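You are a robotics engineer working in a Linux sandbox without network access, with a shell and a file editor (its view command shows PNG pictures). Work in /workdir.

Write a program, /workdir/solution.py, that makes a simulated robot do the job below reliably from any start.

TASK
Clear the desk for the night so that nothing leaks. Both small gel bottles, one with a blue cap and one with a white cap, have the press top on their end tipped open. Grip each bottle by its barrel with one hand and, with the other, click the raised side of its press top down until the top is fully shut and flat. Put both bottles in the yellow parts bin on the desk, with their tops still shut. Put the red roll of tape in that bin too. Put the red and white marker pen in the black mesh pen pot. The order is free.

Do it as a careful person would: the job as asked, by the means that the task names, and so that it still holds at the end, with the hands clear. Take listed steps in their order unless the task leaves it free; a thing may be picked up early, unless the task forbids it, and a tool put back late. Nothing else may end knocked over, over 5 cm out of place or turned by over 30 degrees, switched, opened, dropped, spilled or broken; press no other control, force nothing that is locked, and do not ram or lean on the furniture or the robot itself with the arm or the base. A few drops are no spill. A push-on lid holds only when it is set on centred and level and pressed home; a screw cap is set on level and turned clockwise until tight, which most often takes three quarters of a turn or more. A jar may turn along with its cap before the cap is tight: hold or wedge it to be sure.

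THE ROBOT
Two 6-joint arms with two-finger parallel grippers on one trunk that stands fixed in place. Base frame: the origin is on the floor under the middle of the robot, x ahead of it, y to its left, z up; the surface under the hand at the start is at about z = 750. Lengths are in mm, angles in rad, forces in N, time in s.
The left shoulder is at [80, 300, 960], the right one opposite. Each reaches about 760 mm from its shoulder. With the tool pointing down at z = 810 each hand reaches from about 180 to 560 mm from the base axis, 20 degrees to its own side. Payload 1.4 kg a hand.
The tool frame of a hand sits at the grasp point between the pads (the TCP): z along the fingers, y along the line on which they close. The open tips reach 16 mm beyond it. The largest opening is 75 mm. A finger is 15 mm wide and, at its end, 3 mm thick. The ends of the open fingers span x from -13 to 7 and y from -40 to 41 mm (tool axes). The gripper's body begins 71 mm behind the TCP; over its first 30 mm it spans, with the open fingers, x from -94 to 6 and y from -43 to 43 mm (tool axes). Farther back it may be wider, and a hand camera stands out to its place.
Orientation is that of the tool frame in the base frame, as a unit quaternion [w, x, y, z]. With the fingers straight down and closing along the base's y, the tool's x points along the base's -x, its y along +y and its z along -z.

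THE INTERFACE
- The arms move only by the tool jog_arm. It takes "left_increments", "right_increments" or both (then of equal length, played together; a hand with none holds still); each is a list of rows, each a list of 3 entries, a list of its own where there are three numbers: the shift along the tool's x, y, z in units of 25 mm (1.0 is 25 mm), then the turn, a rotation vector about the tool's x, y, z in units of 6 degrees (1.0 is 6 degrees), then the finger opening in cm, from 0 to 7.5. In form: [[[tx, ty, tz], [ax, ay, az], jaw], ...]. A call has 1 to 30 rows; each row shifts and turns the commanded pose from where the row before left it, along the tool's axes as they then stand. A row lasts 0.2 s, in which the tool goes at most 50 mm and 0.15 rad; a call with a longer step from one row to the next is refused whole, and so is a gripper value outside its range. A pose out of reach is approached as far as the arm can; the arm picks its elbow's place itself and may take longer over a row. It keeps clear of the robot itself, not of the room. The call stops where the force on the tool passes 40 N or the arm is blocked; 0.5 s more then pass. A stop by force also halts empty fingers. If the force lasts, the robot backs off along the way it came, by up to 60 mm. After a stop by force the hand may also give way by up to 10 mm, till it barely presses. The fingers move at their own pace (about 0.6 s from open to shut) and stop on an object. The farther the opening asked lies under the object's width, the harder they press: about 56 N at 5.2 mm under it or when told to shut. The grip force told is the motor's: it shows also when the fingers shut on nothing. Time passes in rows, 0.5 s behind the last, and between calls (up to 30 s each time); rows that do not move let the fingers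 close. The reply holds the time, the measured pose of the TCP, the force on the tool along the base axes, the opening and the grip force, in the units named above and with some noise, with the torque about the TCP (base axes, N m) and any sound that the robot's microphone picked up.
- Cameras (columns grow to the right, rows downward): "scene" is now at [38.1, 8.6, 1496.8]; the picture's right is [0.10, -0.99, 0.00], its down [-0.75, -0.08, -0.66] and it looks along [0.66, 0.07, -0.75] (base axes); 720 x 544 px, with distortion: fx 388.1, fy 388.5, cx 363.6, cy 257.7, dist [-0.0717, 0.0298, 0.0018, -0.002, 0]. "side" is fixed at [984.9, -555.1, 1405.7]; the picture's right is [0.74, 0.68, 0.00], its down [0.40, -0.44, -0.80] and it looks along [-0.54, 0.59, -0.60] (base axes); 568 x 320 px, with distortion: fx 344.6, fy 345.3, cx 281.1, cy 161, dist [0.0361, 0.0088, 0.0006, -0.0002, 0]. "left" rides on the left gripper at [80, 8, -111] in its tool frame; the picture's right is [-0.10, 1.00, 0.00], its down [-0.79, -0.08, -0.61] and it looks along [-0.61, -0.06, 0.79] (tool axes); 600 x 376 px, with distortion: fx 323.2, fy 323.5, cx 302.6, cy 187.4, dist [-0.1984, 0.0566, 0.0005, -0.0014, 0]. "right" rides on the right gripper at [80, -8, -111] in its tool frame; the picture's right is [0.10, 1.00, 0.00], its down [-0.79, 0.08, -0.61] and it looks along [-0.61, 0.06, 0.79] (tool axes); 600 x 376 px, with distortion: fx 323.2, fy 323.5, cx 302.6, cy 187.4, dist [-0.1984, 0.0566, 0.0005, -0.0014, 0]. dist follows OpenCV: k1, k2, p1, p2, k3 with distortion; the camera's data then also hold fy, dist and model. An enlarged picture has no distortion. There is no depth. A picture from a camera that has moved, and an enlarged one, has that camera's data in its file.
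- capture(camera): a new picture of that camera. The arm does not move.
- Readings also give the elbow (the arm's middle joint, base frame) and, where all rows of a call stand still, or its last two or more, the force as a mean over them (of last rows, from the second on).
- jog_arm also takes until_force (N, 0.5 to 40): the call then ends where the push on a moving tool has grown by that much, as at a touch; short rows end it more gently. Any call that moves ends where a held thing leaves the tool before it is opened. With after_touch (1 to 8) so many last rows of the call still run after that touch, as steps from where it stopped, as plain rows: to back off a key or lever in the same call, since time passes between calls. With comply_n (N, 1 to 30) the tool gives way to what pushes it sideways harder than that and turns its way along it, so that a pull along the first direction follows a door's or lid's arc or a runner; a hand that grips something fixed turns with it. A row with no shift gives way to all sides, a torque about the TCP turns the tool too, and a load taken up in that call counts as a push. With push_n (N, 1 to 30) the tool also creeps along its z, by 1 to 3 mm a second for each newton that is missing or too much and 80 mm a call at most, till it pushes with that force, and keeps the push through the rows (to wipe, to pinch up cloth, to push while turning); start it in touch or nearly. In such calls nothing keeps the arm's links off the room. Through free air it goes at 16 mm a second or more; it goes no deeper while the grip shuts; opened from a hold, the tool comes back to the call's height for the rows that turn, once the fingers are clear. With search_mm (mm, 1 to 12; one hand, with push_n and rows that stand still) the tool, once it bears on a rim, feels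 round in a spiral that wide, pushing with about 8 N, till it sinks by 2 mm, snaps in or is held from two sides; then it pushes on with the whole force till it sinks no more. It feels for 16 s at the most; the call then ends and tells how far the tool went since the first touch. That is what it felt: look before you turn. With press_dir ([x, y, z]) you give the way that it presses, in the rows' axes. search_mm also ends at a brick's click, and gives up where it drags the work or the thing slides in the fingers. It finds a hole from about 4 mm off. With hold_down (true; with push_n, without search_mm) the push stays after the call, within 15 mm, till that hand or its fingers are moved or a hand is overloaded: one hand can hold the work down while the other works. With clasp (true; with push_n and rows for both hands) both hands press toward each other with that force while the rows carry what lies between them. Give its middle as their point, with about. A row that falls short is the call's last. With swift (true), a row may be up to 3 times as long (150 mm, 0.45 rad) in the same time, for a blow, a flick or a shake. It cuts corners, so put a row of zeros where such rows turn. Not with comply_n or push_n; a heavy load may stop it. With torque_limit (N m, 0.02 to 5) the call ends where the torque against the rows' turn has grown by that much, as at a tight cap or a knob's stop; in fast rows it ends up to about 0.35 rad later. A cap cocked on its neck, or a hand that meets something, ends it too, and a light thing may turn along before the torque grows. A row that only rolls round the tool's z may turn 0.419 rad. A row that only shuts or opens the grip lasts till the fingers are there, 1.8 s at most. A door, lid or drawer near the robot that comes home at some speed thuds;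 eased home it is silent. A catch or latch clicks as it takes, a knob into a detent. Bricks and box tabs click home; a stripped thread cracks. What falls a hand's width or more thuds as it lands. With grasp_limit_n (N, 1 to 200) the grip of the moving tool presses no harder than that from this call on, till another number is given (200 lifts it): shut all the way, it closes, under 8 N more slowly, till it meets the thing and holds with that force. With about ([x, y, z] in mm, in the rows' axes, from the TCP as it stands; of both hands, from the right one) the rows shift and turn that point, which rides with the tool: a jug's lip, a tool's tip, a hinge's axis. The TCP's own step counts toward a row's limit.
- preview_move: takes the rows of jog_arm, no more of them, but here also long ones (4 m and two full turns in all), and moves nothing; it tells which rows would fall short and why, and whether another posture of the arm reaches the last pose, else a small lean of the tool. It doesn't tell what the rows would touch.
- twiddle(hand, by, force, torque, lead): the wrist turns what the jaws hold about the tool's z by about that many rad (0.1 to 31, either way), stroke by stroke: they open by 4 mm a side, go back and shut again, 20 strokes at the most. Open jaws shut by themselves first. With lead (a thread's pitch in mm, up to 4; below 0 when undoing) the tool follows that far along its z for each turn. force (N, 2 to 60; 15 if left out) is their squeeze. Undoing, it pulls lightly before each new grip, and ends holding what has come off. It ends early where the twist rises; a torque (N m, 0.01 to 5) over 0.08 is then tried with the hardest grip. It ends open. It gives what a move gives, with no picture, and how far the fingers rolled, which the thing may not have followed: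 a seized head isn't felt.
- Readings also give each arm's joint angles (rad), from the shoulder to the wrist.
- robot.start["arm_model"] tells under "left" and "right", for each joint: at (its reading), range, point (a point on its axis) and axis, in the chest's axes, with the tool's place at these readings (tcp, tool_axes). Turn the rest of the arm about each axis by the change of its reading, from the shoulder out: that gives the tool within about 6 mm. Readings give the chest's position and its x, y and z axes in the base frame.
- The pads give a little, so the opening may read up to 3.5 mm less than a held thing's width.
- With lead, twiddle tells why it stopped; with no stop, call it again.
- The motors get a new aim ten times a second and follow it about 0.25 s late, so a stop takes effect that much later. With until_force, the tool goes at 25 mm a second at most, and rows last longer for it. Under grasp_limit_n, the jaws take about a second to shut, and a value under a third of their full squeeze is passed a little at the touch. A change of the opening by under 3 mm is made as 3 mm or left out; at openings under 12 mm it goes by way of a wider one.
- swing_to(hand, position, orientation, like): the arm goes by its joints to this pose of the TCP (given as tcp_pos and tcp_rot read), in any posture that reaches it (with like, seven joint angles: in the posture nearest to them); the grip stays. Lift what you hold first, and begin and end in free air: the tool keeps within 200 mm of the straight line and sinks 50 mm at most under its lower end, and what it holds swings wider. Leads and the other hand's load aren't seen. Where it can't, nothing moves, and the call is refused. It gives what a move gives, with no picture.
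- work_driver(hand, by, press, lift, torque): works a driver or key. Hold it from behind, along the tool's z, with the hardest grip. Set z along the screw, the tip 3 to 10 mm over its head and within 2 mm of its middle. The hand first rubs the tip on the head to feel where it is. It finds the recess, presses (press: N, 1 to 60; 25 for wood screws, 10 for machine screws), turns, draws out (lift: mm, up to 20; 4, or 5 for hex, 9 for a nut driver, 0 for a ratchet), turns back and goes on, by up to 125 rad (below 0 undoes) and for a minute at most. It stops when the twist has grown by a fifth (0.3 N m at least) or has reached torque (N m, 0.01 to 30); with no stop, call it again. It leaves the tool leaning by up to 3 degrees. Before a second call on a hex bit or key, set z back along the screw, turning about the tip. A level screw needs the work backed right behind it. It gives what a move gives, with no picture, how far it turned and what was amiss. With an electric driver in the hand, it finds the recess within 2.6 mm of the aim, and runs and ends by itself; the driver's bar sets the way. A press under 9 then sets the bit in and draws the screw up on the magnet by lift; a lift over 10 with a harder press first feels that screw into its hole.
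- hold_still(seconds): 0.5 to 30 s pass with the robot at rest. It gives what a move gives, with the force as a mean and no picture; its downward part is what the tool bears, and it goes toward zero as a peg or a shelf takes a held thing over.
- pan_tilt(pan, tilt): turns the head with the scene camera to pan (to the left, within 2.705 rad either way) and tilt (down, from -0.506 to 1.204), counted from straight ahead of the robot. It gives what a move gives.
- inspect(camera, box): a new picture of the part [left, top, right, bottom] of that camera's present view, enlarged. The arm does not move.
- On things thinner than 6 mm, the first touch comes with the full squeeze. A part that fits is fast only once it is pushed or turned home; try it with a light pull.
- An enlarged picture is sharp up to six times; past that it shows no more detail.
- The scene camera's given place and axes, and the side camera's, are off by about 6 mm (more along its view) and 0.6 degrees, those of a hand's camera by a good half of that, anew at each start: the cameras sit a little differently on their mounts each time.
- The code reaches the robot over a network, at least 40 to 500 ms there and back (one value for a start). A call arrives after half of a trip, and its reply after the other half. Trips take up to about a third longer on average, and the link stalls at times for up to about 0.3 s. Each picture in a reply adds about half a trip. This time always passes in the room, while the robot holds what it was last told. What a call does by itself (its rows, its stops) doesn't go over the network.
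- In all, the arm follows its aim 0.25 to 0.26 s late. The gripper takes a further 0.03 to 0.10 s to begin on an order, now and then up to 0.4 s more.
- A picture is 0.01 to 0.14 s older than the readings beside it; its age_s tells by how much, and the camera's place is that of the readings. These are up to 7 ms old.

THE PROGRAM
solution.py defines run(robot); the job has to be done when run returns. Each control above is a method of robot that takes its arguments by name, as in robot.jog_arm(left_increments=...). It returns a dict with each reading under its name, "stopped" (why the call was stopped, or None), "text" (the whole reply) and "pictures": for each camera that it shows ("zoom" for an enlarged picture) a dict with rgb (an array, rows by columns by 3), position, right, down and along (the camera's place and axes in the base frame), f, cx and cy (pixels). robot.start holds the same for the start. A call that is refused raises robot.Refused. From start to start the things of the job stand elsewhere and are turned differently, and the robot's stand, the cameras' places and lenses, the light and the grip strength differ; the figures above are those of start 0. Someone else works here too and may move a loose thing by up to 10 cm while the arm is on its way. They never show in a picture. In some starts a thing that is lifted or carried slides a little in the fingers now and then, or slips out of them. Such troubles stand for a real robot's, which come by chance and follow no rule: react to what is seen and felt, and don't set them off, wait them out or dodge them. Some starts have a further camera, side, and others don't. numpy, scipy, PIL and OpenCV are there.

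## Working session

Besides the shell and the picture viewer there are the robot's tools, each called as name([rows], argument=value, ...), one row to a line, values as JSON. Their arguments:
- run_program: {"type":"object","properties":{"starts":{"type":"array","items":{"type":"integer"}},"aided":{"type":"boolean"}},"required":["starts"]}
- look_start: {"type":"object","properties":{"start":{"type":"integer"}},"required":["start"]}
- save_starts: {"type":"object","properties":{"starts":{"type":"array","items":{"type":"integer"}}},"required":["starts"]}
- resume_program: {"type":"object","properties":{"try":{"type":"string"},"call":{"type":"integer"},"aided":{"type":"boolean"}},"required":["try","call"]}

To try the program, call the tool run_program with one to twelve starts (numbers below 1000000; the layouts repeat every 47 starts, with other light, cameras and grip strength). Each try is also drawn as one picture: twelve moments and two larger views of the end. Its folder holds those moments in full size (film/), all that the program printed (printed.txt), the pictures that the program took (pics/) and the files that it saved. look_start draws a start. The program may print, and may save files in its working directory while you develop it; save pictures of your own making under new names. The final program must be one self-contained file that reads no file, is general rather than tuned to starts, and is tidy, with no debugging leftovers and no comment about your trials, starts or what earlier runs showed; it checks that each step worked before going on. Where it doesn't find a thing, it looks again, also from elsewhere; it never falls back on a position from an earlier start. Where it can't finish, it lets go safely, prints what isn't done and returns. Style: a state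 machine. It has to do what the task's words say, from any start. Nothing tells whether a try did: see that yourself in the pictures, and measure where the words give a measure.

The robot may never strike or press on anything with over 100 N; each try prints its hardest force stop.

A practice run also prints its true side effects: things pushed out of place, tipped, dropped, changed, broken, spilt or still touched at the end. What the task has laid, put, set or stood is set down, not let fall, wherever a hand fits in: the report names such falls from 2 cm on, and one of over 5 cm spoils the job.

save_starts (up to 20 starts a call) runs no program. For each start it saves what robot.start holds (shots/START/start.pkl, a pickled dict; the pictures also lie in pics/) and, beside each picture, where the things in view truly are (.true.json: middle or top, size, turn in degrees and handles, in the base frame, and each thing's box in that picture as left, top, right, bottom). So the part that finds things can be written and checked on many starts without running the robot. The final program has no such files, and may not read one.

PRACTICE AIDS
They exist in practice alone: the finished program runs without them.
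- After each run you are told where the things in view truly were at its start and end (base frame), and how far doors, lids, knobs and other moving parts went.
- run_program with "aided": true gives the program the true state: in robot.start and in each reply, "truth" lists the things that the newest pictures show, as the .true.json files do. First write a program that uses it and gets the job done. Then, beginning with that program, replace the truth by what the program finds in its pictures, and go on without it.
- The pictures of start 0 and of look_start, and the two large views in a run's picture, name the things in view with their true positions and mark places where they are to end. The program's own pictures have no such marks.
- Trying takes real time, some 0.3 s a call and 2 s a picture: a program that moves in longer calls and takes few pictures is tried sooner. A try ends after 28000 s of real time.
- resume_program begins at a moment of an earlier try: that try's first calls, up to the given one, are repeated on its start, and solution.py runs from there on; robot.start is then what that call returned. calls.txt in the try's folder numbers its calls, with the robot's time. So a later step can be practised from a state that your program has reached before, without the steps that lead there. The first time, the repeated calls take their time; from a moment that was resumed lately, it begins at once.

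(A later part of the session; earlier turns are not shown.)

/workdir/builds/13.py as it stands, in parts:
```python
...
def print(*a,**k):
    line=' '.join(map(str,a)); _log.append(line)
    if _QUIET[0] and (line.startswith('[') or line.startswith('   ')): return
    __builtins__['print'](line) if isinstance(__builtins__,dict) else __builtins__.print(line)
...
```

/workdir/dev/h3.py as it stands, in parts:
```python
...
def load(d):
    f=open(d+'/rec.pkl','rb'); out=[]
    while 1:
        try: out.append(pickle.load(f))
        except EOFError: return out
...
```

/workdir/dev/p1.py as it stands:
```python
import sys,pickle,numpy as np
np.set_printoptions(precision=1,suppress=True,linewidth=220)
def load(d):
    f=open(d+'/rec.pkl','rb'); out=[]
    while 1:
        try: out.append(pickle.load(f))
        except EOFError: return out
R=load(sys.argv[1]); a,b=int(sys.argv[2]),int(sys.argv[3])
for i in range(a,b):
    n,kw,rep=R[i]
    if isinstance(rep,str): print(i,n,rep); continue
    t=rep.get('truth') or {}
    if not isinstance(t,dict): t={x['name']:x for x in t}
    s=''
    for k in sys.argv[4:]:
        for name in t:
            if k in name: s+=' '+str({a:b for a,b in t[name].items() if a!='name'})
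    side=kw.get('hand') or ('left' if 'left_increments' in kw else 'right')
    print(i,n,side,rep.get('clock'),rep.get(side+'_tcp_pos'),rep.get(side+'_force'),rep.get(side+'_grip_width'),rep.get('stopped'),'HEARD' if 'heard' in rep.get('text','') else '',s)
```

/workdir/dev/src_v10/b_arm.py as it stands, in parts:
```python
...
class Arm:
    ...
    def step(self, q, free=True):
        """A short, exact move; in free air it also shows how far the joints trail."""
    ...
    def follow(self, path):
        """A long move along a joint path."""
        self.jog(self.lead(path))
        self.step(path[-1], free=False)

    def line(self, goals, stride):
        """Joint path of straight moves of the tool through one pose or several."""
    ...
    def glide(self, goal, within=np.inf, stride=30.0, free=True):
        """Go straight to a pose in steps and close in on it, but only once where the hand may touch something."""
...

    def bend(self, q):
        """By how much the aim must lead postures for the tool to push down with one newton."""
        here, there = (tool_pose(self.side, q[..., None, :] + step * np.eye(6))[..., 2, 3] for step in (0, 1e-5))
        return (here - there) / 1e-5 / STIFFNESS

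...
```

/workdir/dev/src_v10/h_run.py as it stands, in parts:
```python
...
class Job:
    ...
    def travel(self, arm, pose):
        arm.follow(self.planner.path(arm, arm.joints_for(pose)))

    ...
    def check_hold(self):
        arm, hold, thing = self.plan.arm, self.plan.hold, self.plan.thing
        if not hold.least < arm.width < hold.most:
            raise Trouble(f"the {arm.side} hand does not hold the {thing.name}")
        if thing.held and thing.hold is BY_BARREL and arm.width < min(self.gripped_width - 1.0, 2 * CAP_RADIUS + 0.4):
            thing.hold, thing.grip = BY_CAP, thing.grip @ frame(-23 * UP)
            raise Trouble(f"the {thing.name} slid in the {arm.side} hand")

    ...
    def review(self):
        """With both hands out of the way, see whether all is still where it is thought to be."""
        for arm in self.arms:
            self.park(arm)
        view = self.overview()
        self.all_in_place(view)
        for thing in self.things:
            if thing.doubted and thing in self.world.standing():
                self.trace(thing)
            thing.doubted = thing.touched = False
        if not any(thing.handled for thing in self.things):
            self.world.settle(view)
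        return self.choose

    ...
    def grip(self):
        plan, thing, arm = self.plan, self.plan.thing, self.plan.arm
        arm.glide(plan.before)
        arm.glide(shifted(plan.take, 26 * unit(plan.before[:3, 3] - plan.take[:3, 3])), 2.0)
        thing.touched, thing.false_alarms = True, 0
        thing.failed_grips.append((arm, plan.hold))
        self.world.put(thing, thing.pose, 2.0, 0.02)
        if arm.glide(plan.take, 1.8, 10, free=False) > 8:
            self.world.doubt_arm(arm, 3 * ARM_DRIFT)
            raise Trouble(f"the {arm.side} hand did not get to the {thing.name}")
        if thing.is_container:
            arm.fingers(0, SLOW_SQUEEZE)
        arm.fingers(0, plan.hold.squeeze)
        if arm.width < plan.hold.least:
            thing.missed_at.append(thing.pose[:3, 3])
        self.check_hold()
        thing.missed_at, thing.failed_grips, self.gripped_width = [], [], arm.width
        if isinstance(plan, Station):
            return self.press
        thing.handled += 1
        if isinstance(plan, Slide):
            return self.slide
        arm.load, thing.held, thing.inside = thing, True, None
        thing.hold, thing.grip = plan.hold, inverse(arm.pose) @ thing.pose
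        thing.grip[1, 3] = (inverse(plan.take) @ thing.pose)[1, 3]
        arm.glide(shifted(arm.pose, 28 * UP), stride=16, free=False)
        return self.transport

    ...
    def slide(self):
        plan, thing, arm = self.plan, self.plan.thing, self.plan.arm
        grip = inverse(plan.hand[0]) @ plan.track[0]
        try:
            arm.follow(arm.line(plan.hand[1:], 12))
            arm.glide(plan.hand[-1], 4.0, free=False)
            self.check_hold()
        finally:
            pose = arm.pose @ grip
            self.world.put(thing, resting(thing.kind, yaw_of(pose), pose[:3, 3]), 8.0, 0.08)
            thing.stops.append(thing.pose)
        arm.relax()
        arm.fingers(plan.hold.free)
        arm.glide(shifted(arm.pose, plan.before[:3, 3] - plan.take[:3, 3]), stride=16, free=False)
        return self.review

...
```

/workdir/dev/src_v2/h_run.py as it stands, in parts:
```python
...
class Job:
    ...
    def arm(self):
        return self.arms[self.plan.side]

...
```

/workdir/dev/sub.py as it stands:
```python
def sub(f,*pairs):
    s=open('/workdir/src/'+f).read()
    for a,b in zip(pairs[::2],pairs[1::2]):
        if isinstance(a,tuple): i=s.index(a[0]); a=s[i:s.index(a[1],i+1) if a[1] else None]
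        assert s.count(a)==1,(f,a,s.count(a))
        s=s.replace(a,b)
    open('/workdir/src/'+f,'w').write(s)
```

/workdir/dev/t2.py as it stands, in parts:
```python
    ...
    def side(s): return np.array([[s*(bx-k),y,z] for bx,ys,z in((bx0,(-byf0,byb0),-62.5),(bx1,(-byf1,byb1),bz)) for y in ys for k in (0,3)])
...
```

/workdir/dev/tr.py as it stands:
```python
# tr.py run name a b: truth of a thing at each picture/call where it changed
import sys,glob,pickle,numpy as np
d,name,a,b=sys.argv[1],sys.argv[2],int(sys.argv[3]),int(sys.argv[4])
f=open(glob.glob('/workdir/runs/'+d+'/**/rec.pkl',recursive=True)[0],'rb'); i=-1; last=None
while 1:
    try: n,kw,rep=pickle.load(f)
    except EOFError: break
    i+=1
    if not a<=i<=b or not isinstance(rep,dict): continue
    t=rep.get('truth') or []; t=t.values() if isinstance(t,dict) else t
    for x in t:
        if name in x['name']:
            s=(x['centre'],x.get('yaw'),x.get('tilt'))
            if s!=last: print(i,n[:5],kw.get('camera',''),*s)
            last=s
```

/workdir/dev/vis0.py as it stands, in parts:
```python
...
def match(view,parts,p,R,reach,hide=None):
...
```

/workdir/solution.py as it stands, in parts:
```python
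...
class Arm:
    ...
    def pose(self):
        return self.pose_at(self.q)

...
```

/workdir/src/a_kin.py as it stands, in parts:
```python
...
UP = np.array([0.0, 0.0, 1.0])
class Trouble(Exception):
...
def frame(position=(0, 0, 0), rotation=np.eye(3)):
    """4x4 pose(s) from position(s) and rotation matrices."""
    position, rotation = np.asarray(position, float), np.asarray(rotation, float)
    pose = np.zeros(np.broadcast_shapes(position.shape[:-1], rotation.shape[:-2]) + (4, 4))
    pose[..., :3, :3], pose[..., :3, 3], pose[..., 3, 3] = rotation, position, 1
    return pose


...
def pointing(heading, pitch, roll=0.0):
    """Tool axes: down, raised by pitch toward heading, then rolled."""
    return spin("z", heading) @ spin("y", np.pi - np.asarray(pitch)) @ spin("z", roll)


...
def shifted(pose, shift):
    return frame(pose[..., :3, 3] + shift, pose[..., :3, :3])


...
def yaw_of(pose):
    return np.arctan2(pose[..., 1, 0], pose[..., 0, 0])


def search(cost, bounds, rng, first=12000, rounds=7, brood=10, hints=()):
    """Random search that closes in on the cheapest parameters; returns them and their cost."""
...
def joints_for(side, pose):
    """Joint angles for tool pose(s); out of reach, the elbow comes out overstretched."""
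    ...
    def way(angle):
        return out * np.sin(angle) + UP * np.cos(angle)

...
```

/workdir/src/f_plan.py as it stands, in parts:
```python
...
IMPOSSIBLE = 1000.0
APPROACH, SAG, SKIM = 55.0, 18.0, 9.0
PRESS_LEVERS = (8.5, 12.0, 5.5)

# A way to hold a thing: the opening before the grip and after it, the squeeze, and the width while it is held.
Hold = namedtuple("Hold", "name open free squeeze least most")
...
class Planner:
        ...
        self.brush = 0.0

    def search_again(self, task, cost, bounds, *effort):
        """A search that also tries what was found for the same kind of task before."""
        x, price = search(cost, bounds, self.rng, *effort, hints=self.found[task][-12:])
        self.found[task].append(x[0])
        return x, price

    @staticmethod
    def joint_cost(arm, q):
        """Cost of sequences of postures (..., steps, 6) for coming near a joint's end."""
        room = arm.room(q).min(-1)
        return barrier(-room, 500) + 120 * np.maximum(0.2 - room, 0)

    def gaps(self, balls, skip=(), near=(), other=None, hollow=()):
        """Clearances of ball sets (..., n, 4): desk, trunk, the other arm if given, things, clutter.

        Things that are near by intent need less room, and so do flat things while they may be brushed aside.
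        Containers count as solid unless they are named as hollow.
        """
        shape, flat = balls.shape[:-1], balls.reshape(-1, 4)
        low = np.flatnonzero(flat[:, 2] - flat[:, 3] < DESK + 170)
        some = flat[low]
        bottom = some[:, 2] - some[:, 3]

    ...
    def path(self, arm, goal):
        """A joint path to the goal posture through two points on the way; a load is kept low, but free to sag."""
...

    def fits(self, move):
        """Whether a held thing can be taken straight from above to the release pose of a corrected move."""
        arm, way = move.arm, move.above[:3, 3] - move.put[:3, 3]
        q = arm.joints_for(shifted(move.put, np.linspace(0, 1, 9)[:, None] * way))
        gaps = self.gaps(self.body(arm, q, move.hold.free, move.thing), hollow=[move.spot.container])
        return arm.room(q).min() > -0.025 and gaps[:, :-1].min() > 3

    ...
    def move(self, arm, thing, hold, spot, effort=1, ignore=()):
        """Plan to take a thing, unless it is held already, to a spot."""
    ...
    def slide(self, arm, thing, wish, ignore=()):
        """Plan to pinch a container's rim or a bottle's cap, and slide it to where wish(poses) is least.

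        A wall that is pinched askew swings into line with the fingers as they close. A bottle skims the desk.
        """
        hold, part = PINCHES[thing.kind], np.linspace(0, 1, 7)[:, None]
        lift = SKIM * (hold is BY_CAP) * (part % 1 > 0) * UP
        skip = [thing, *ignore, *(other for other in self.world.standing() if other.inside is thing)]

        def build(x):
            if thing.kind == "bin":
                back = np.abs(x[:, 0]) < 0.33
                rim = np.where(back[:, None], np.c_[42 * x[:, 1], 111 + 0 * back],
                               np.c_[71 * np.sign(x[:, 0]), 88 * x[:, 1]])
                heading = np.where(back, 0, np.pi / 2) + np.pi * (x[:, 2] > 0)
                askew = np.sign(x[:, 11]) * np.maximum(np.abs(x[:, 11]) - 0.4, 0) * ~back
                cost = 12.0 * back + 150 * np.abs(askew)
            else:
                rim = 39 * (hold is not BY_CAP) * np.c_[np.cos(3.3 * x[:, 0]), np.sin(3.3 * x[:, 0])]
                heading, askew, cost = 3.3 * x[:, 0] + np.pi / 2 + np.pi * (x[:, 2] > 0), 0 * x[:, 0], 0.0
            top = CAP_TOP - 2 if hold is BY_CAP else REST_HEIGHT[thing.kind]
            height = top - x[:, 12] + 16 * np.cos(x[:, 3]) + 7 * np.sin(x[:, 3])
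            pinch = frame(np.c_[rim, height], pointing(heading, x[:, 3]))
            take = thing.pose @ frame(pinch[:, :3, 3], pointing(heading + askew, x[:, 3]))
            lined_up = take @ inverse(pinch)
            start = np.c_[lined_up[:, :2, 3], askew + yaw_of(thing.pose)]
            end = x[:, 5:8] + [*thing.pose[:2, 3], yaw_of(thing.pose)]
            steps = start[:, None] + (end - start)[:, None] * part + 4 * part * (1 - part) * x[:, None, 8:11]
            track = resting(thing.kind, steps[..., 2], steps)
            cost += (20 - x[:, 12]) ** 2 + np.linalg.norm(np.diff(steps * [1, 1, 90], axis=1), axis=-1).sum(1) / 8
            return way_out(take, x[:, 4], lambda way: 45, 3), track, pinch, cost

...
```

```bash
cd /workdir; export OMP_NUM_THREADS=1; python3 - <<'E'
exec(open('/workdir/dev/sub.py').read())
sub('f_plan.py','''    def fits(self, move):''','''    @staticmethod
    def overhead(move):
        """The posture over a spot; over a container it is as high as the joints allow, since a load sags on the way."""
        rises = np.linspace(HEADROOM if move.spot.container else 0, 0, 7)
        q = move.arm.joints_for(shifted(move.above, np.outer(rises, UP)))
        room = move.arm.room(q)
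        return q[np.argmax(room >= min(room[-1], 0.03))]

    def fits(self, move):''',"APPROACH, SAG, SKIM = 55.0, 18.0, 9.0","APPROACH, SAG, HEADROOM, SKIM = 55.0, 18.0, 30.0, 9.0")
sub('h_run.py','''        self.check_hold()
        self.travel(arm, plan.above)
''','''        self.check_hold()
        arm.follow(self.planner.path(arm, self.planner.overhead(plan)))
''')
E
grep -h "choose\|slide" runs/036_start43/log.txt | sed -n '2,4p;10,30p' | cut -c1-150; python3 dev/p1.py runs/036_start43 370 384 | cut -c1-90; sed -n '/^def joints_for/,/^def /p' src/a_kin.py; grep -n "^JOINT_" -A1 src/a_kin.py
```

```text
[35-35 t98 cpu13] choose Slide left rim bin cost 59 at [795. 145.] -> [664.1 153.8]
[47-55 t140 cpu0] slide bl:-3,0/4(0.37) wh:-2,-1/0(1.15) ta:-3,-1 ma:-3,0/0 po:-7,-2 bi:-2,12/-0 w29.8
[58-58 t145 cpu5] choose Move left wall tape cost 85 at [454.8  75. ] -> InBin [620.8 113.7 768.9]
[232-232 t370 cpu0] choose 
[233-233 t370 cpu7] choose Move right barrel blue bottle cost 122 at [ 714.9 -135.3] -> OnDesk [434.4  85.4 794.5]
[268-268 t427 cpu5] choose Station left faces blue bottle cost 72 at [437.8  88.3]
[305-305 t478 cpu2] choose Move left barrel blue bottle cost 38 at [438.6  87.1] -> InBin [678.7 143.3 798.5]
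[340-340 t522 cpu6] choose Slide right rim bin cost 261 at [663.8 142.2] -> [771.  132.8]
[351-359 t556 cpu0] slide bl:-5,22 wh:-1,3,z32 ta:2,12 ma:-2,0/0 po:-5,-0 bi:-3,17/6 w30.0
[362-362 t562 cpu5] choose Slide right rim bin cost 216 at [773.5 116.6] -> [764.8 135.4]
[376-385 t598 cpu0] slide bl:-6,14 wh:-18,26,z32 ta:1,24 ma:-2,0/0 po:-6,-0 bi:-9,17/7 w30.2
[388-388 t604 cpu4] choose Slide right rim bin cost 206 at [774.3 114.5] -> [767.5 131. ]
[403-412 t639 cpu0] slide bl:-7,19 wh:-31,44,z32 ta:2,36 ma:-2,0/0 po:-6,-0 bi:-7,17/7 w29.6
[415-415 t646 cpu5] choose Slide right rim bin cost 203 at [774.7 111.9] -> [767.8 128.4]
[427-436 t680 cpu0] slide bl:-6,17 wh:-45,58,z32 ta:-1,47 ma:-2,0/0 po:-6,-0 bi:-8,16/7 w30.4
[439-439 t686 cpu4] choose Slide right rim bin cost 200 at [776.8 106.7] -> [767.4 131.2]
[454-462 t719 cpu0] slide bl:-6,10 wh:-64,72,z32 ta:-4,54 ma:-2,0/0 po:-6,-0 bi:-6,11/6 w30.4
[465-465 t725 cpu4] choose Slide right rim bin cost 200 at [770.  120.1] -> [767.  131.2]
[480-489 t759 cpu0] slide bl:-8,15 wh:-84,85,z32 ta:-7,63 ma:-2,0/0 po:-6,-0 bi:-9,15/8 w30.0
[492-492 t765 cpu4] choose Slide right rim bin cost 199 at [773.7 112.7] -> [766.9 131.1]
[504-513 t796 cpu0] slide bl:-8,16 wh:-106,93,z32 ta:-13,73 ma:-2,0/0 po:-6,-0 bi:-9,16/7 w29.6
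[516-516 t802 cpu4] choose Slide right rim bin cost 197 at [773.8 114.1] -> [766.  132.4]
[528-537 t833 cpu0] slide bl:-11,19 wh:-127,102,z32 ta:-21,84 ma:-2,0/0 po:-6,-0 bi:-10,18/8 w30.4
[540-540 t839 cpu4] choose Slide right rim bin cost 198 at [776.2 110. ] -> [767.9 128.3]
370 swing_to right 579.1 [667.1, 88.4, 882.4] [-5.8, -3.5, 1.1] 44.0 None  
371 swing_to right 580.0 [669.6, 90.5, 871.6] [-7.3, -4.9, 1.2] 44.0 None  
372 swing_to right 580.8 [672.5, 94.0, 865.2] [-5.1, -4.7, 0.7] 44.0 None  
373 swing_to right 581.6 [674.9, 96.5, 856.1] [-12.2, -5.7, 2.5] 44.0 None  
374 swing_to right 582.4 [675.5, 97.4, 861.0] [9.1, 4.4, -3.5] 44.0 None  
375 jog_arm right 585.7 [675.1, 98.9, 862.4] [1.9, 0.8, 0.2] 7.2 None  
376 jog_arm right 586.7 [675.1, 99.0, 862.4] [2.0, 0.4, 0.2] 7.2 None  
377 jog_arm right 590.7 [672.1, 91.5, 836.4] [-10.5, -5.8, 0.9] 5.2 None  
378 swing_to right 591.5 [679.3, 95.7, 863.1] [14.1, 6.5, 0.7] 5.2 None  
379 swing_to right 592.3 [678.2, 95.1, 862.7] [8.4, 3.8, 0.0] 5.2 None  
380 swing_to right 593.1 [677.8, 95.6, 858.4] [-12.0, -6.7, 1.7] 5.2 None  
381 swing_to right 593.9 [679.9, 95.5, 861.6] [-5.7, -2.9, 0.7] 5.2 None  
382 jog_arm right 595.0 [679.7, 95.4, 861.5] [1.3, -0.7, -0.2] 30.2 None  
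383 swing_to right 595.9 [674.7, 89.9, 876.5] [2.6, 2.4, -1.5] 30.2 None  
def joints_for(side, pose):
    """Joint angles for tool pose(s); out of reach, the elbow comes out overstretched."""
    s = SIDE[side]
    x, y, z = pose[..., :3, 0], pose[..., :3, 1], pose[..., :3, 2]
    d = pose[..., :3, 3] - HAND * z - HAND_OFFSET * x - shoulder(side)
    heading = np.arctan2(d[..., 1], d[..., 0])
    out = np.stack([np.cos(heading), np.sin(heading), 0 * heading], -1)
    across = np.cross(UP, out)
    slope = np.arctan2((z * out).sum(-1), z[..., 2])
    slope = np.where(slope < -1.0, slope + 2 * np.pi, slope)
    r = np.hypot(d[..., 0], d[..., 1]) - 20 - WRIST * np.sin(slope)
    h = d[..., 2] - WRIST * np.cos(slope)
    stretch = (r * r + h * h - UPPER_ARM ** 2 - FOREARM ** 2) / (2 * UPPER_ARM * FOREARM)
    bend = np.arccos(np.clip(stretch, -1, 1)) - 2 * np.maximum(stretch - 1, 0)
    lift = np.arctan2(r, h) - np.arctan2(FOREARM * np.sin(bend), UPPER_ARM + FOREARM * np.cos(bend))
    below = out * np.cos(slope)[..., None] - UP * np.sin(slope)[..., None]
    return np.stack([-s * heading, lift, bend + ELBOW_BEND, slope - lift - bend - ELBOW_BEND,
                     np.pi / 2 + s * np.arcsin(np.clip((z * across).sum(-1), -1, 1)),
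                     s * np.arctan2((y * below).sum(-1), (x * below).sum(-1))], -1)


def skeleton(side, q):
110:JOINT_STOPS = np.array([[-1.7, 1.7], [-1.5, 2.03], [0.38, 3.0],
111-                        [-1.52, 1.52], [0.25, 2.89], [-2.04, 2.04]])
112:JOINT_RANGE = JOINT_STOPS + np.outer([0.05, 0.05, 0.09, 0.04, 0.05, 0.05], [1, -1])
113-
```

View /workdir/runs/036_start43/film/09_753s.png

```text
The path /workdir/runs/036_start43/film/09_753s.png does not exist. Please provide a valid path.
```

```bash
cd /workdir; export OMP_NUM_THREADS=1; python3 - <<'E'
import glob,re,pickle,numpy as np
for d in sorted(glob.glob('runs/03[46]_start*')):
    f=open(d+'/rec.pkl','rb'); log=[]
    while 1:
        try: log.append(pickle.load(f))
        except EOFError: break
    def binat(i):
        for j in range(i,-1,-1):
            r=log[j][2]
            if isinstance(r,dict):
                t=r.get('truth') or []; t=t.values() if isinstance(t,dict) else t
                for x in t:
                    if x['name']=='parts bin': return x
    out=[]
    for l in open(d+'/log.txt'):
        m=re.match(r'\[(\d+)-(\d+) t\d+ cpu\d+\] (\w+) (.*)',l)
        if not m: continue
        a,b,s,r=m.groups(); a,b=int(a),int(b)
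        if s=='choose': plan=r
        if s=='grip' and 'rim bin' in plan: w=r.split('w')[-1]; turn=binat(b)['yaw']-binat(a)['yaw']
        if s=='slide' and 'rim bin' in plan:
            goal=np.array(re.findall(r'[-\d.]+',plan.split('->')[1]),float); side=plan.split()[1]
            z=[log[j][2][side+'_tcp_pos'][2] for j in range(a,a+3)]
            out.append('%s w%s t%d e%s miss%s dz%d'%(side[0],w,turn,re.search(r'bi:(\S+)',r).group(1),(np.array(binat(b)['centre'][:2])-goal).astype(int).tolist(),z[1]-z[0]))
    print(d[-7:],' | '.join(out))
E
cat /tmp/d1.txt
```

```text
start13 l w2.9 t0 e-8,2/-0 miss[8, -4] dz0 | l w2.9 t1 e0,5/-0 miss[2, -15] dz0 | l w2.9 t0 e-0,7/0 miss[2, -8] dz1 | l w2.9 t1 e1,5/-0 miss[0, -7] dz1 | l w2.9 t1 e-1,4/-0 miss[2, -12] dz0
start15 l w2.6 t1 e-4,2/0 miss[7, -4] dz1 | l w2.6 t1 e1,1/0 miss[2, -5] dz-3 | l w2.6 t0 e2,6/0 miss[4, -9] dz0 | l w2.6 t0 e2,5/0 miss[2, -12] dz0
start17 l w2.7 t0 e-8,3/-0 miss[11, 0] dz0 | l w2.9 t-1 e1,2/0 miss[-1, -3] dz1 | l w2.9 t0 e-2,1/1 miss[2, 0] dz0
start22 l w2.8 t0 e-1,-2/0 miss[3, 1] dz0
_start5 
_start6 l w5.0 t19 e-18,-14/5 miss[19, 17] dz2 | l w2.9 t0 e0,1/-0 miss[2, 0] dz0 | l w5.4 t11 e-16,11/6 miss[12, -11] dz0 | l w2.9 t0 e-1,-1/-0 miss[2, 0] dz2 | l w2.9 t0 e-2,7/0 miss[3, -9] dz2
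start14 r w4.8 t-4 e-6,12/5 miss[13, -17] dz3 | r w2.7 t0 e-3,3/0 miss[3, -3] dz0 | l w2.7 t1 e-1,2/1 miss[0, -5] dz4
start16 r w2.8 t0 e-3,-4/0 miss[2, 6] dz-1 | r w4.3 t4 e6,-5/-3 miss[-1, 0] dz3
start18 r w2.9 t0 e0,-1/0 miss[1, 0] dz1 | r w2.5 t0 e4,4/1 miss[1, -2] dz0 | r w2.9 t0 e0,0/0 miss[3, 0] dz0
start19 l w2.6 t0 e-5,-4/0 miss[6, 0] dz0 | l w2.6 t0 e0,-4/0 miss[1, 9] dz1
start20 l w3.0 t0 e-3,0/0 miss[4, -4] dz-2 | l w2.8 t1 e2,8/1 miss[4, -20] dz2
start21 r w5.7 t-8 e-3,18/7 miss[9, -25] dz0 | l w2.7 t0 e-1,1/-0 miss[1, -5] dz0 | l w2.7 t-1 e-0,-1/0 miss[0, -1] dz0 | r w4.9 t-4 e-0,12/5 miss[-2, -10] dz0
start23 l w4.4 t-10 e-1,5/5 miss[0, 0] dz3 | l w2.7 t1 e3,6/0 miss[2, -15] dz0
start24 r w2.5 t0 e-1,-5/-0 miss[4, 7] dz4 | r w2.7 t0 e-1,-0/0 miss[0, 0] dz-6
start35 
start43 l w2.8 t1 e-2,12/-0 miss[2, -12] dz-1 | r w5.0 t9 e-3,17/6 miss[7, -18] dz0 | r w7.2 t-1 e-9,17/7 miss[15, -23] dz-26 | r w5.8 t-3 e-7,17/7 miss[12, -21] dz-18 | r w5.2 t-6 e-8,16/7 miss[14, -23] dz-13 | r w5.2 t-6 e-6,11/6 miss[8, -12] dz-1 | r w6.2 t-3 e-9,15/8 miss[12, -20] dz0 | r w5.6 t-6 e-9,16/7 miss[13, -18] dz-10 | r w5.4 t-6 e-10,18/8 miss[16, -24] dz0 | r w3.0 t-2 e-4,6/1 miss[12, -9] dz-1
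start44 l w2.7 t1 e-1,-5/-1 miss[4, 8] dz-1 | l w2.7 t0 e-1,-5/-1 miss[3, 10] dz0
start45 l w3.0 t0 e-4,-1/-1 miss[8, 0] dz-1 | l w2.6 t0 e-3,-3/-0 miss[6, 5] dz0 | l w2.6 t-1 e-4,0/-1 miss[7, 1] dz1 | l w2.6 t0 e-6,5/0 miss[8, -14] dz2 | l w2.6 t-1 e-8,2/-0 miss[10, 1] dz-1
19 maR.79 biL~105(124) taL>87 whR.53 whR!25 whL>44 blL.70 blR!26 blL>48 maL>38 biL~171(14)  92s
```

```bash
cd /workdir; export OMP_NUM_THREADS=1; python3 - <<'E'
exec(open('/workdir/dev/sub.py').read())
sub('b_arm.py','''    def bend(self, q):''','''    def haul(self, goals):
        """Drag something through poses in short steps; the first joint leads by as much as the load holds it back."""
        path, lead = self.line(goals, 14), np.zeros(6)
        for q in [*path, path[-1]]:
            self.step(q + lead, free=False)
            lead[0] = np.clip(lead[0] + 0.6 * (q - self.q)[0], -0.03, 0.03)

    def bend(self, q):''')
sub('h_run.py','''            arm.follow(arm.line(plan.hand[1:], 12))
            arm.glide(plan.hand[-1], 4.0, free=False)
''','''            arm.haul(plan.hand[1:])
''')
sub('f_plan.py','''            pinch = frame(np.c_[rim, height], pointing(heading, x[:, 3]))
''','''            slack = np.clip(askew, -PINCH_SLACK, PINCH_SLACK)
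            pinch = frame(np.c_[rim, height], pointing(heading + slack, x[:, 3]))
''',"askew + yaw_of(thing.pose)]","askew - slack + yaw_of(thing.pose)]",
"swings into line with","swings almost into line with",
"PRESS_LEVERS = (8.5, 12.0, 5.5)\n","PRESS_LEVERS = (8.5, 12.0, 5.5)\nPINCH_SLACK = 0.11\n")
E
for s in 23 44 20; do echo "== $s"; ./dev/brief.sh 036_start$s | cut -c1-170 | grep -A3 trouble; done;  cat /tmp/d1.txt
```

```text
== 23
231 Mo L barrel blue InBin c64: g22.1 t22.1 {trouble: the blue bottle slid in the left hand} reco {trouble: the left arm was stopped: stopped (left hand): the held thing}
263 Mo R flanks blue OnDesk c168: g34.7 t34.7 
294 Mo L cap blue OnDesk c44: g22.4 t22.4 read 
323 Mo L barrel blue InBin c62: g25.2 t24.8 
== 44
122 Mo L barrel white InBin c53: g24.6 t22.5 {trouble: the white bottle slid in the left hand} reco 
142 Mo L cap white InBin c26: t22.5 
167 St R faces blue  c85: g24.6 <click> p24.6 
201 Mo L barrel blue InBin c100: g25.2 t24.9 
--
266 Mo R shaft marker InPot c33: g16.2 t0.9 {trouble: the right arm was stopped: stopped in row 6 (right hand): the} reco sear 
294 Mo R shaft marker InPot c48: g15.9 t15.9
== 20
50 Mo L wall tape InBin c82: g0.0 {trouble: the left hand does not hold the tape} reco 
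81 Mo L wall tape InBin c149: g15.0 t15.0 
113 St L faces white  c45: g24.4 <click> p24.4 
151 Mo L barrel white InBin c60: g24.4 t24.4 
19 maR.79 biL~105(124) taL>87 whR.53 whR!25 whL>44 blL.70 blR!26 blL>48 maL>38 biL~171(14)  92s
```

```bash
cd /workdir; export OMP_NUM_THREADS=1; python3 dev/p1.py runs/036_start23 234 250 | cut -c1-110; python3 dev/tr.py 036_start23 "hand gel" 234 252 | cut -c1-60; grep -h "^\[\(23[0-9]\|24[0-9]\)" runs/036_start23/log.txt | cut -c1-150; echo; grep -h "^\[\([4-7][0-9]\)-" runs/036_start20/log.txt | cut -c1-150;  python3 dev/p1.py runs/036_start20 53 64 | cut -c1-110; python3 dev/tr.py 036_start20 "tape" 0 70 | cut -c1-60; ps aux | grep dry.py | head -2 | cut -c1-100
```

```text
234 capture right None None None None None  
235 swing_to left 398.9 [373.6, 106.5, 873.2] [-0.4, -0.1, -4.8] 49.6 None  
236 swing_to left 400.0 [380.9, 93.8, 847.8] [-3.1, 2.2, 3.6] 49.6 None  
237 swing_to left 400.9 [383.3, 93.0, 849.2] [-0.6, 2.1, 1.6] 49.6 None  
238 swing_to left 401.9 [384.2, 90.5, 839.9] [-2.6, 2.1, 0.7] 49.6 None  
239 swing_to left 402.9 [387.5, 87.2, 833.3] [-4.7, 3.2, 1.9] 49.6 None  
240 swing_to left 403.9 [389.5, 83.0, 825.6] [-2.1, 1.8, 0.9] 49.6 None  
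241 swing_to left 404.9 [390.2, 82.3, 827.5] [-0.6, 0.0, -1.5] 49.6 None  
242 jog_arm left 407.6 [391.2, 80.5, 829.8] [-0.1, 0.0, 0.7] 24.1 None  
243 swing_to left 408.6 [390.4, 80.8, 844.4] [3.0, -0.9, -3.0] 22.4 None  
244 swing_to left 409.5 [388.6, 81.5, 855.3] [1.1, -0.3, -4.2] 22.1 None  
245 swing_to left 410.5 [387.4, 81.9, 853.8] [-0.4, 0.6, 2.1] 22.1 None  
246 swing_to left 411.6 [385.6, 83.4, 866.2] [0.8, 0.6, -3.7] 22.1 None  
247 swing_to left 412.6 [385.5, 82.6, 881.7] [2.4, -0.3, -4.2] 22.8 None  
248 swing_to left 413.5 [386.7, 82.6, 883.0] [0.0, 0.1, 1.2] 10.5 stopped (left hand): the held thing left the
249 swing_to left 414.4 [386.5, 82.4, 883.1] [0.6, -0.2, 0.3] 0.0 None  
234 captu left [392.0, 82.0, 794.0] -58.0 0
242 jog_a  [393.0, 82.0, 795.0] -58.0 0
243 swing  [389.0, 85.0, 795.0] -55.0 1
244 swing  [387.0, 87.0, 805.0] -55.0 1
245 swing  [386.0, 87.0, 805.0] -55.0 1
246 swing  [383.0, 88.0, 816.0] -55.0 2
247 swing  [384.0, 87.0, 830.0] -54.0 1
248 swing  [447.0, 107.0, 763.0] -75.0 91
249 swing  [448.0, 105.0, 762.0] -75.0 90
[231-231 t388 cpu2] choose Move left barrel blue bottle cost 64 at [393.8  81.7] -> InBin [698.4 126.  798.5]
[231-234 t397 cpu1] approach bl:3,-1/-3 wh:-0,-1 ta:1,-1 ma:2,-0/-0 po:1,-1 bi:4,-0/0 w49.6
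[234-244 t410 cpu0] grip wh:-0,-1 ta:1,-1 ma:2,-0/-0 po:1,-1 bi:4,-0/0 w22.1
[244-244 t410 cpu0] transport wh:-0,-1 ta:1,-1 ma:2,-0/-0 po:1,-1 bi:4,-0/0 w22.1
[244-249 t414 cpu0] recover wh:-0,-1 ta:1,-1 ma:2,12/-8 po:1,-1 bi:4,-0/0 w0.0
[249-257 t426 cpu0] recover bl:? wh:-0,-1 ta:1,-1 ma:2,12/-8 po:1,-1 bi:4,-0/0

[47-50 t108 cpu1] review bl:-3,-0/-10(0.54) wh:-1,-2/2(0.94) ta:-1,-2 ma:-1,0/0 po:-3,-1 bi:-1,0/-0 w29.9
[50-50 t108 cpu2] choose Move left wall tape cost 82 at [385.  150.8] -> InBin [657.1 178.1 766.6]
[50-53 t116 cpu1] approach bl:-3,-1/-10(0.54) wh:-1,-2/2(0.94) ta:-1,-3 ma:-2,-0/0 po:-3,-2 bi:-1,-0/0 w39.8
[53-62 t126 cpu0] grip bl:-3,-1/-10(0.54) wh:-1,-2/2(0.94) ta:73,-67 ma:-2,-0/0 po:-3,-2 bi:-1,-0/0 w0.0
[62-78 t143 cpu0] recover bl:-3,-1/-10(0.54) wh:-1,-2/2(0.94) ta:73,-67 ma:-2,-0/0 po:-3,-2 bi:-1,-0/0
[78-81 t143 cpu2] review bl:-4,0/-10(0.58) wh:-1,-2/2(1.25) ta:-1,-3 ma:-2,0/0 po:-3,-2 bi:-1,0/0
53 capture right None None None None None  
54 swing_to left 117.8 [357.3, 156.8, 819.2] [-0.7, -0.4, -4.6] 39.8 None  
55 swing_to left 118.8 [359.2, 148.9, 788.6] [1.0, 1.6, 3.3] 39.8 None  
56 swing_to left 119.7 [359.1, 149.9, 789.4] [0.0, 0.5, -3.8] 39.8 None  
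57 swing_to left 120.5 [360.5, 149.6, 790.1] [0.1, -0.5, -3.1] 39.8 None  
58 swing_to left 121.4 [362.8, 147.1, 782.2] [-2.0, 1.9, 3.3] 39.8 None  
59 swing_to left 122.3 [364.3, 143.4, 774.5] [-0.7, 1.5, 2.6] 39.8 None  
60 swing_to left 123.2 [363.8, 142.5, 764.1] [-2.8, 1.1, 2.4] 39.8 None  
61 swing_to left 124.1 [368.6, 140.6, 767.0] [2.2, -0.5, -4.5] 39.8 None  
62 jog_arm left 126.5 [368.8, 140.6, 768.0] [0.4, -0.3, -1.2] 0.0 None  
63 swing_to left 127.4 [368.9, 141.2, 767.7] [0.1, 0.1, -0.3] 0.0 None  
0 start  [386.0, 153.0, 759.0] 18.0 0
55 swing  [355.0, 180.0, 760.0] 21.0 0
56 swing  [312.0, 217.0, 759.0] 22.0 0
agent    10709  0.0  0.0   4320  2628 ?        S    16:58   0:00 grep dry.py
```

```bash
cd /workdir; export OMP_NUM_THREADS=1; cat > dev/slips.py <<'E'
# slips.py RUNPREFIX..: jumps of a carried thing in the tool frame
import sys,glob,pickle,re,numpy as np
from scipy.spatial.transform import Rotation as Ro
N={'hand gel bottle':'blue','nearly empty gel bottle':'white','insulating tape':'tape','marker pen':'marker'}
for d in [d for a in sys.argv[1:] for d in sorted(glob.glob('/workdir/runs/'+a+'*'))]:
    if not glob.glob(d+'/rec.pkl'): continue
    f=open(d+'/rec.pkl','rb'); i=-1; cur={}; out=[]; n_c=0
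    while 1:
        try: n,kw,rep=pickle.load(f)
        except EOFError: break
        i+=1
        if not isinstance(rep,dict) or 'left_tcp_pos' not in rep: continue
        t=rep.get('truth') or []; t=t.values() if isinstance(t,dict) else t; t={N[x['name']]:x for x in t if x['name'] in N}
        for s in ('left','right'):
            p=np.array(rep[s+'_tcp_pos']); q=rep[s+'_tcp_rot']; R=Ro.from_quat(q[1:]+q[:1]).as_matrix(); w=rep[s+'_grip_width']; g=rep[s+'_gripper_force']
            holding=g>5 and 9<w<40
            if s in cur:
                k,rel,t0,zl=cur[s]
                if k in t:
                    r=R.T@(np.array(t[k]['centre'])-p); j=np.linalg.norm(r-rel)
                    if j>6 and (holding or w<12): out.append('%d %s %s %.0fmm +%.0fs h%d->%d'%(i,k,'slid' if holding else 'OUT',j,rep['clock']-t0,zl,t[k]['centre'][2]))
                    cur[s]=(k,r,t0,t[k]['centre'][2])
                if not holding: del cur[s]
            elif holding and t:
                k=min(t,key=lambda k:np.linalg.norm(t[k]['centre']-p))
                if np.linalg.norm(t[k]['centre']-p)<75: cur[s]=(k,R.T@(np.array(t[k]['centre'])-p),rep['clock'],t[k]['centre'][2]); n_c+=1
    if out: print(d.split('/')[-1],n_c,'; '.join(out[:9]))
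E
python3 dev/slips.py 01[6-9] 02 03; cat /tmp/d1.txt
```

```text
018_start1 10 109 white slid 11mm +6s h820->835; 165 blue slid 14mm +6s h817->839; 357 marker slid 7mm +7s h788->927
018_start12 8 290 marker slid 11mm +8s h785->926
021_start6 16 91 tape slid 12mm +6s h786->906; 128 white slid 12mm +5s h817->825; 513 white slid 8mm +6s h821->930; 553 blue slid 8mm +5s h815->821; 675 blue slid 8mm +5s h821->919; 736 marker slid 9mm +5s h783->792; 765 marker slid 14mm +7s h787->927
021_start7 1 48 tape slid 10mm +7s h787->901
022_start6 23 95 tape slid 8mm +6s h787->900; 132 white slid 10mm +5s h819->830; 282 white slid 6mm +7s h821->931; 320 blue OUT 50mm +4s h818->795
022_start7 8 40 tape slid 11mm +7s h786->901; 85 white slid 23mm +6s h821->829; 151 white slid 13mm +6s h821->923; 186 blue slid 6mm +10s h817->844; 251 blue slid 11mm +5s h819->929; 285 marker slid 9mm +9s h783->912
022_start8 10 94 tape slid 7mm +6s h786->907
028_start10 8 67 tape slid 6mm +6s h787->905; 101 white slid 12mm +5s h820->829; 279 blue slid 7mm +7s h820->930; 339 marker slid 9mm +7s h781->925
028_start11 8 45 tape slid 7mm +8s h783->913; 81 white slid 7mm +5s h820->830; 150 white slid 6mm +6s h823->925; 188 blue slid 10mm +8s h819->825; 305 marker slid 7mm +8s h786->924
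028_start13 15 93 tape slid 7mm +6s h786->879
028_start33 10 426 marker slid 7mm +7s h785->928
028_start41 8 64 tape slid 12mm +6s h787->900; 102 white slid 10mm +5s h821->825; 169 white slid 9mm +6s h822->930; 273 blue slid 14mm +6s h820->927; 335 marker slid 9mm +8s h786->924
028_start9 9 441 marker slid 9mm +8s h785->924
029_start13 10 96 white slid 15mm +4s h821->831; 160 white slid 11mm +6s h822->937; 196 blue slid 18mm +6s h811->829; 262 blue OUT 33mm +3s h820->794; 287 blue OUT 30mm +2s h805->794; 312 blue slid 14mm +6s h820->928; 394 marker slid 24mm +8s h786->931
029_start17 8 103 blue slid 7mm +6s h825->831; 176 blue OUT 199mm +5s h816->762
029_start45 9 429 marker slid 7mm +9s h782->941
029_start6 15 62 tape slid 12mm +6s h785->904; 96 white slid 10mm +5s h819->828; 156 white slid 8mm +4s h814->925; 194 blue slid 8mm +5s h813->822; 626 blue OUT 202mm +5s h820->795; 647 blue slid 8mm +6s h817->919; 688 marker slid 16mm +8s h783->967
034_start13 10 62 tape slid 15mm +4s h785->888; 63 tape slid 13mm +5s h888->893; 65 tape slid 9mm +7s h893->889; 66 tape slid 9mm +8s h889->900; 98 white slid 12mm +5s h826->833; 165 white slid 14mm +4s h809->924; 226 blue slid 15mm +5s h818->824; 258 blue slid 14mm +6s h822->827; 369 blue slid 33mm +5s h822->910
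034_start15 10 63 tape slid 9mm +7s h786->900; 136 white slid 14mm +8s h820->931; 403 marker slid 7mm +7s h790->789; 435 marker slid 13mm +7s h786->928
034_start17 10 179 blue slid 9mm +7s h819->822
034_start22 10 90 white slid 9mm +7s h820->817; 181 white slid 6mm +6s h821->928; 215 blue slid 8mm +7s h795->795; 341 marker OUT 130mm +4s h785->760; 368 marker slid 10mm +8s h787->923
034_start5 9 198 blue slid 9mm +6s h821->830
034_start6 9 68 tape slid 7mm +6s h787->892; 362 blue slid 7mm +6s h819->924; 459 marker slid 16mm +6s h784->926
036_start14 9 191 white slid 6mm +6s h822->934; 247 blue slid 13mm +7s h795->797; 273 blue slid 13mm +5s h818->827; 370 marker slid 29mm +8s h784->924
036_start16 7 62 tape slid 19mm +7s h784->899; 166 white slid 17mm +7s h821->924; 242 blue slid 41mm +7s h822->911; 243 blue slid 22mm +8s h911->927
036_start18 8 112 white OUT 72mm +5s h823->794; 384 marker slid 10mm +7s h786->922; 388 marker slid 6mm +15s h922->1015; 393 marker slid 7mm +27s h1010->921
036_start19 9 97 white slid 6mm +9s h821->825; 159 white slid 19mm +6s h822->916; 200 blue slid 6mm +8s h815->823
036_start20 9 164 white slid 11mm +6s h822->932; 267 blue slid 9mm +7s h820->934; 359 marker slid 18mm +7s h787->934
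036_start21 9 218 blue slid 13mm +6s h821->823; 332 blue slid 16mm +6s h818->826; 420 marker slid 29mm +8s h789->925; 424 marker slid 30mm +19s h924->1005; 429 marker slid 26mm +33s h1004->943
036_start23 12 142 white slid 6mm +7s h821->931; 175 blue slid 6mm +7s h811->824; 277 blue slid 20mm +5s h776->782; 399 marker slid 7mm +8s h784->930
036_start24 5 64 tape slid 19mm +7s h785->785; 157 white slid 15mm +7s h820->832; 326 marker slid 14mm +8s h788->929
036_start35 8 41 tape slid 7mm +6s h785->904; 78 white slid 7mm +4s h819->829; 250 blue slid 7mm +5s h819->922; 291 marker slid 6mm +13s h924->1009; 296 marker slid 7mm +23s h1004->924
036_start43 9 249 blue slid 8mm +5s h815->825; 581 marker slid 6mm +9s h784->930
036_start44 7 64 tape slid 7mm +5s h788->908; 65 tape slid 9mm +6s h908->901; 136 white slid 23mm +6s h827->905; 213 blue slid 7mm +6s h817->932; 282 marker OUT 117mm +4s h784->759; 310 marker slid 28mm +7s h781->928
036_start45 10 87 tape slid 8mm +9s h787->899; 195 white slid 10mm +4s h810->919; 316 blue slid 8mm +7s h820->938; 432 marker slid 9mm +9s h788->927
19 maR.79 biL~105(124) taL>87 whR.53 whR!25 whL>44 blL.70 blR!26 blL>48 maL>38 biL~171(14)  92s
24 biR~57(119) taL.195 taR>118 biR~40(0) whL.137 whL!49 biR~11(58) biR~19(116) whL>44 blL.102 blL!49 blR>27 biR~31(1) maR>29  144s
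```

```bash
cd /workdir; export OMP_NUM_THREADS=1; pkill -f dev/dry.py; python3 - <<'E'
exec(open('/workdir/dev/sub.py').read())
sub('h_run.py','''            thing.missed_at.append(thing.pose[:3, 3])
''','''            thing.touched = False
            thing.missed_at.append(thing.pose[:3, 3])
''')
E
./mk.sh final; python3 dev/names.py solution.py; cat /tmp/d1.txt; timeout 400 python3 dev/dry.py 43 21; ./mk.sh
```

```text
built builds/14.py
undefined: set()
unknown attributes: {'pan_tilt', 'inspect', '_replace', 'capture', 'Refused', 'start', 'jog_arm', 'stop', 'swing_to'}
unused: ['run']
long lines: []
19 maR.79 biL~105(124) taL>87 whR.53 whR!25 whL>44 blL.70 blR!26 blL>48 maL>38 biL~171(14)  92s
24 biR~57(119) taL.195 taR>118 biR~40(0) whL.137 whL!49 biR~11(58) biR~19(116) whL>44 blL.102 blL!49 blR>27 biR~31(1) maR>29  144s
43 poL~85(197) biL~83(175) taL.136 taL>82 whR.56 whR!26 whL>67 blR.85 blL!26 blL>55 biL~87(1) poL~40(0) maL>69  123s
21 biR~35(101) taL.120 taL>68 whR.45 whR!25 whL>111 blR.56 blR!26 biL~8(153) biL~8(205) blL>47 biR~66(2) maL>36  123s
built builds/15.py
```

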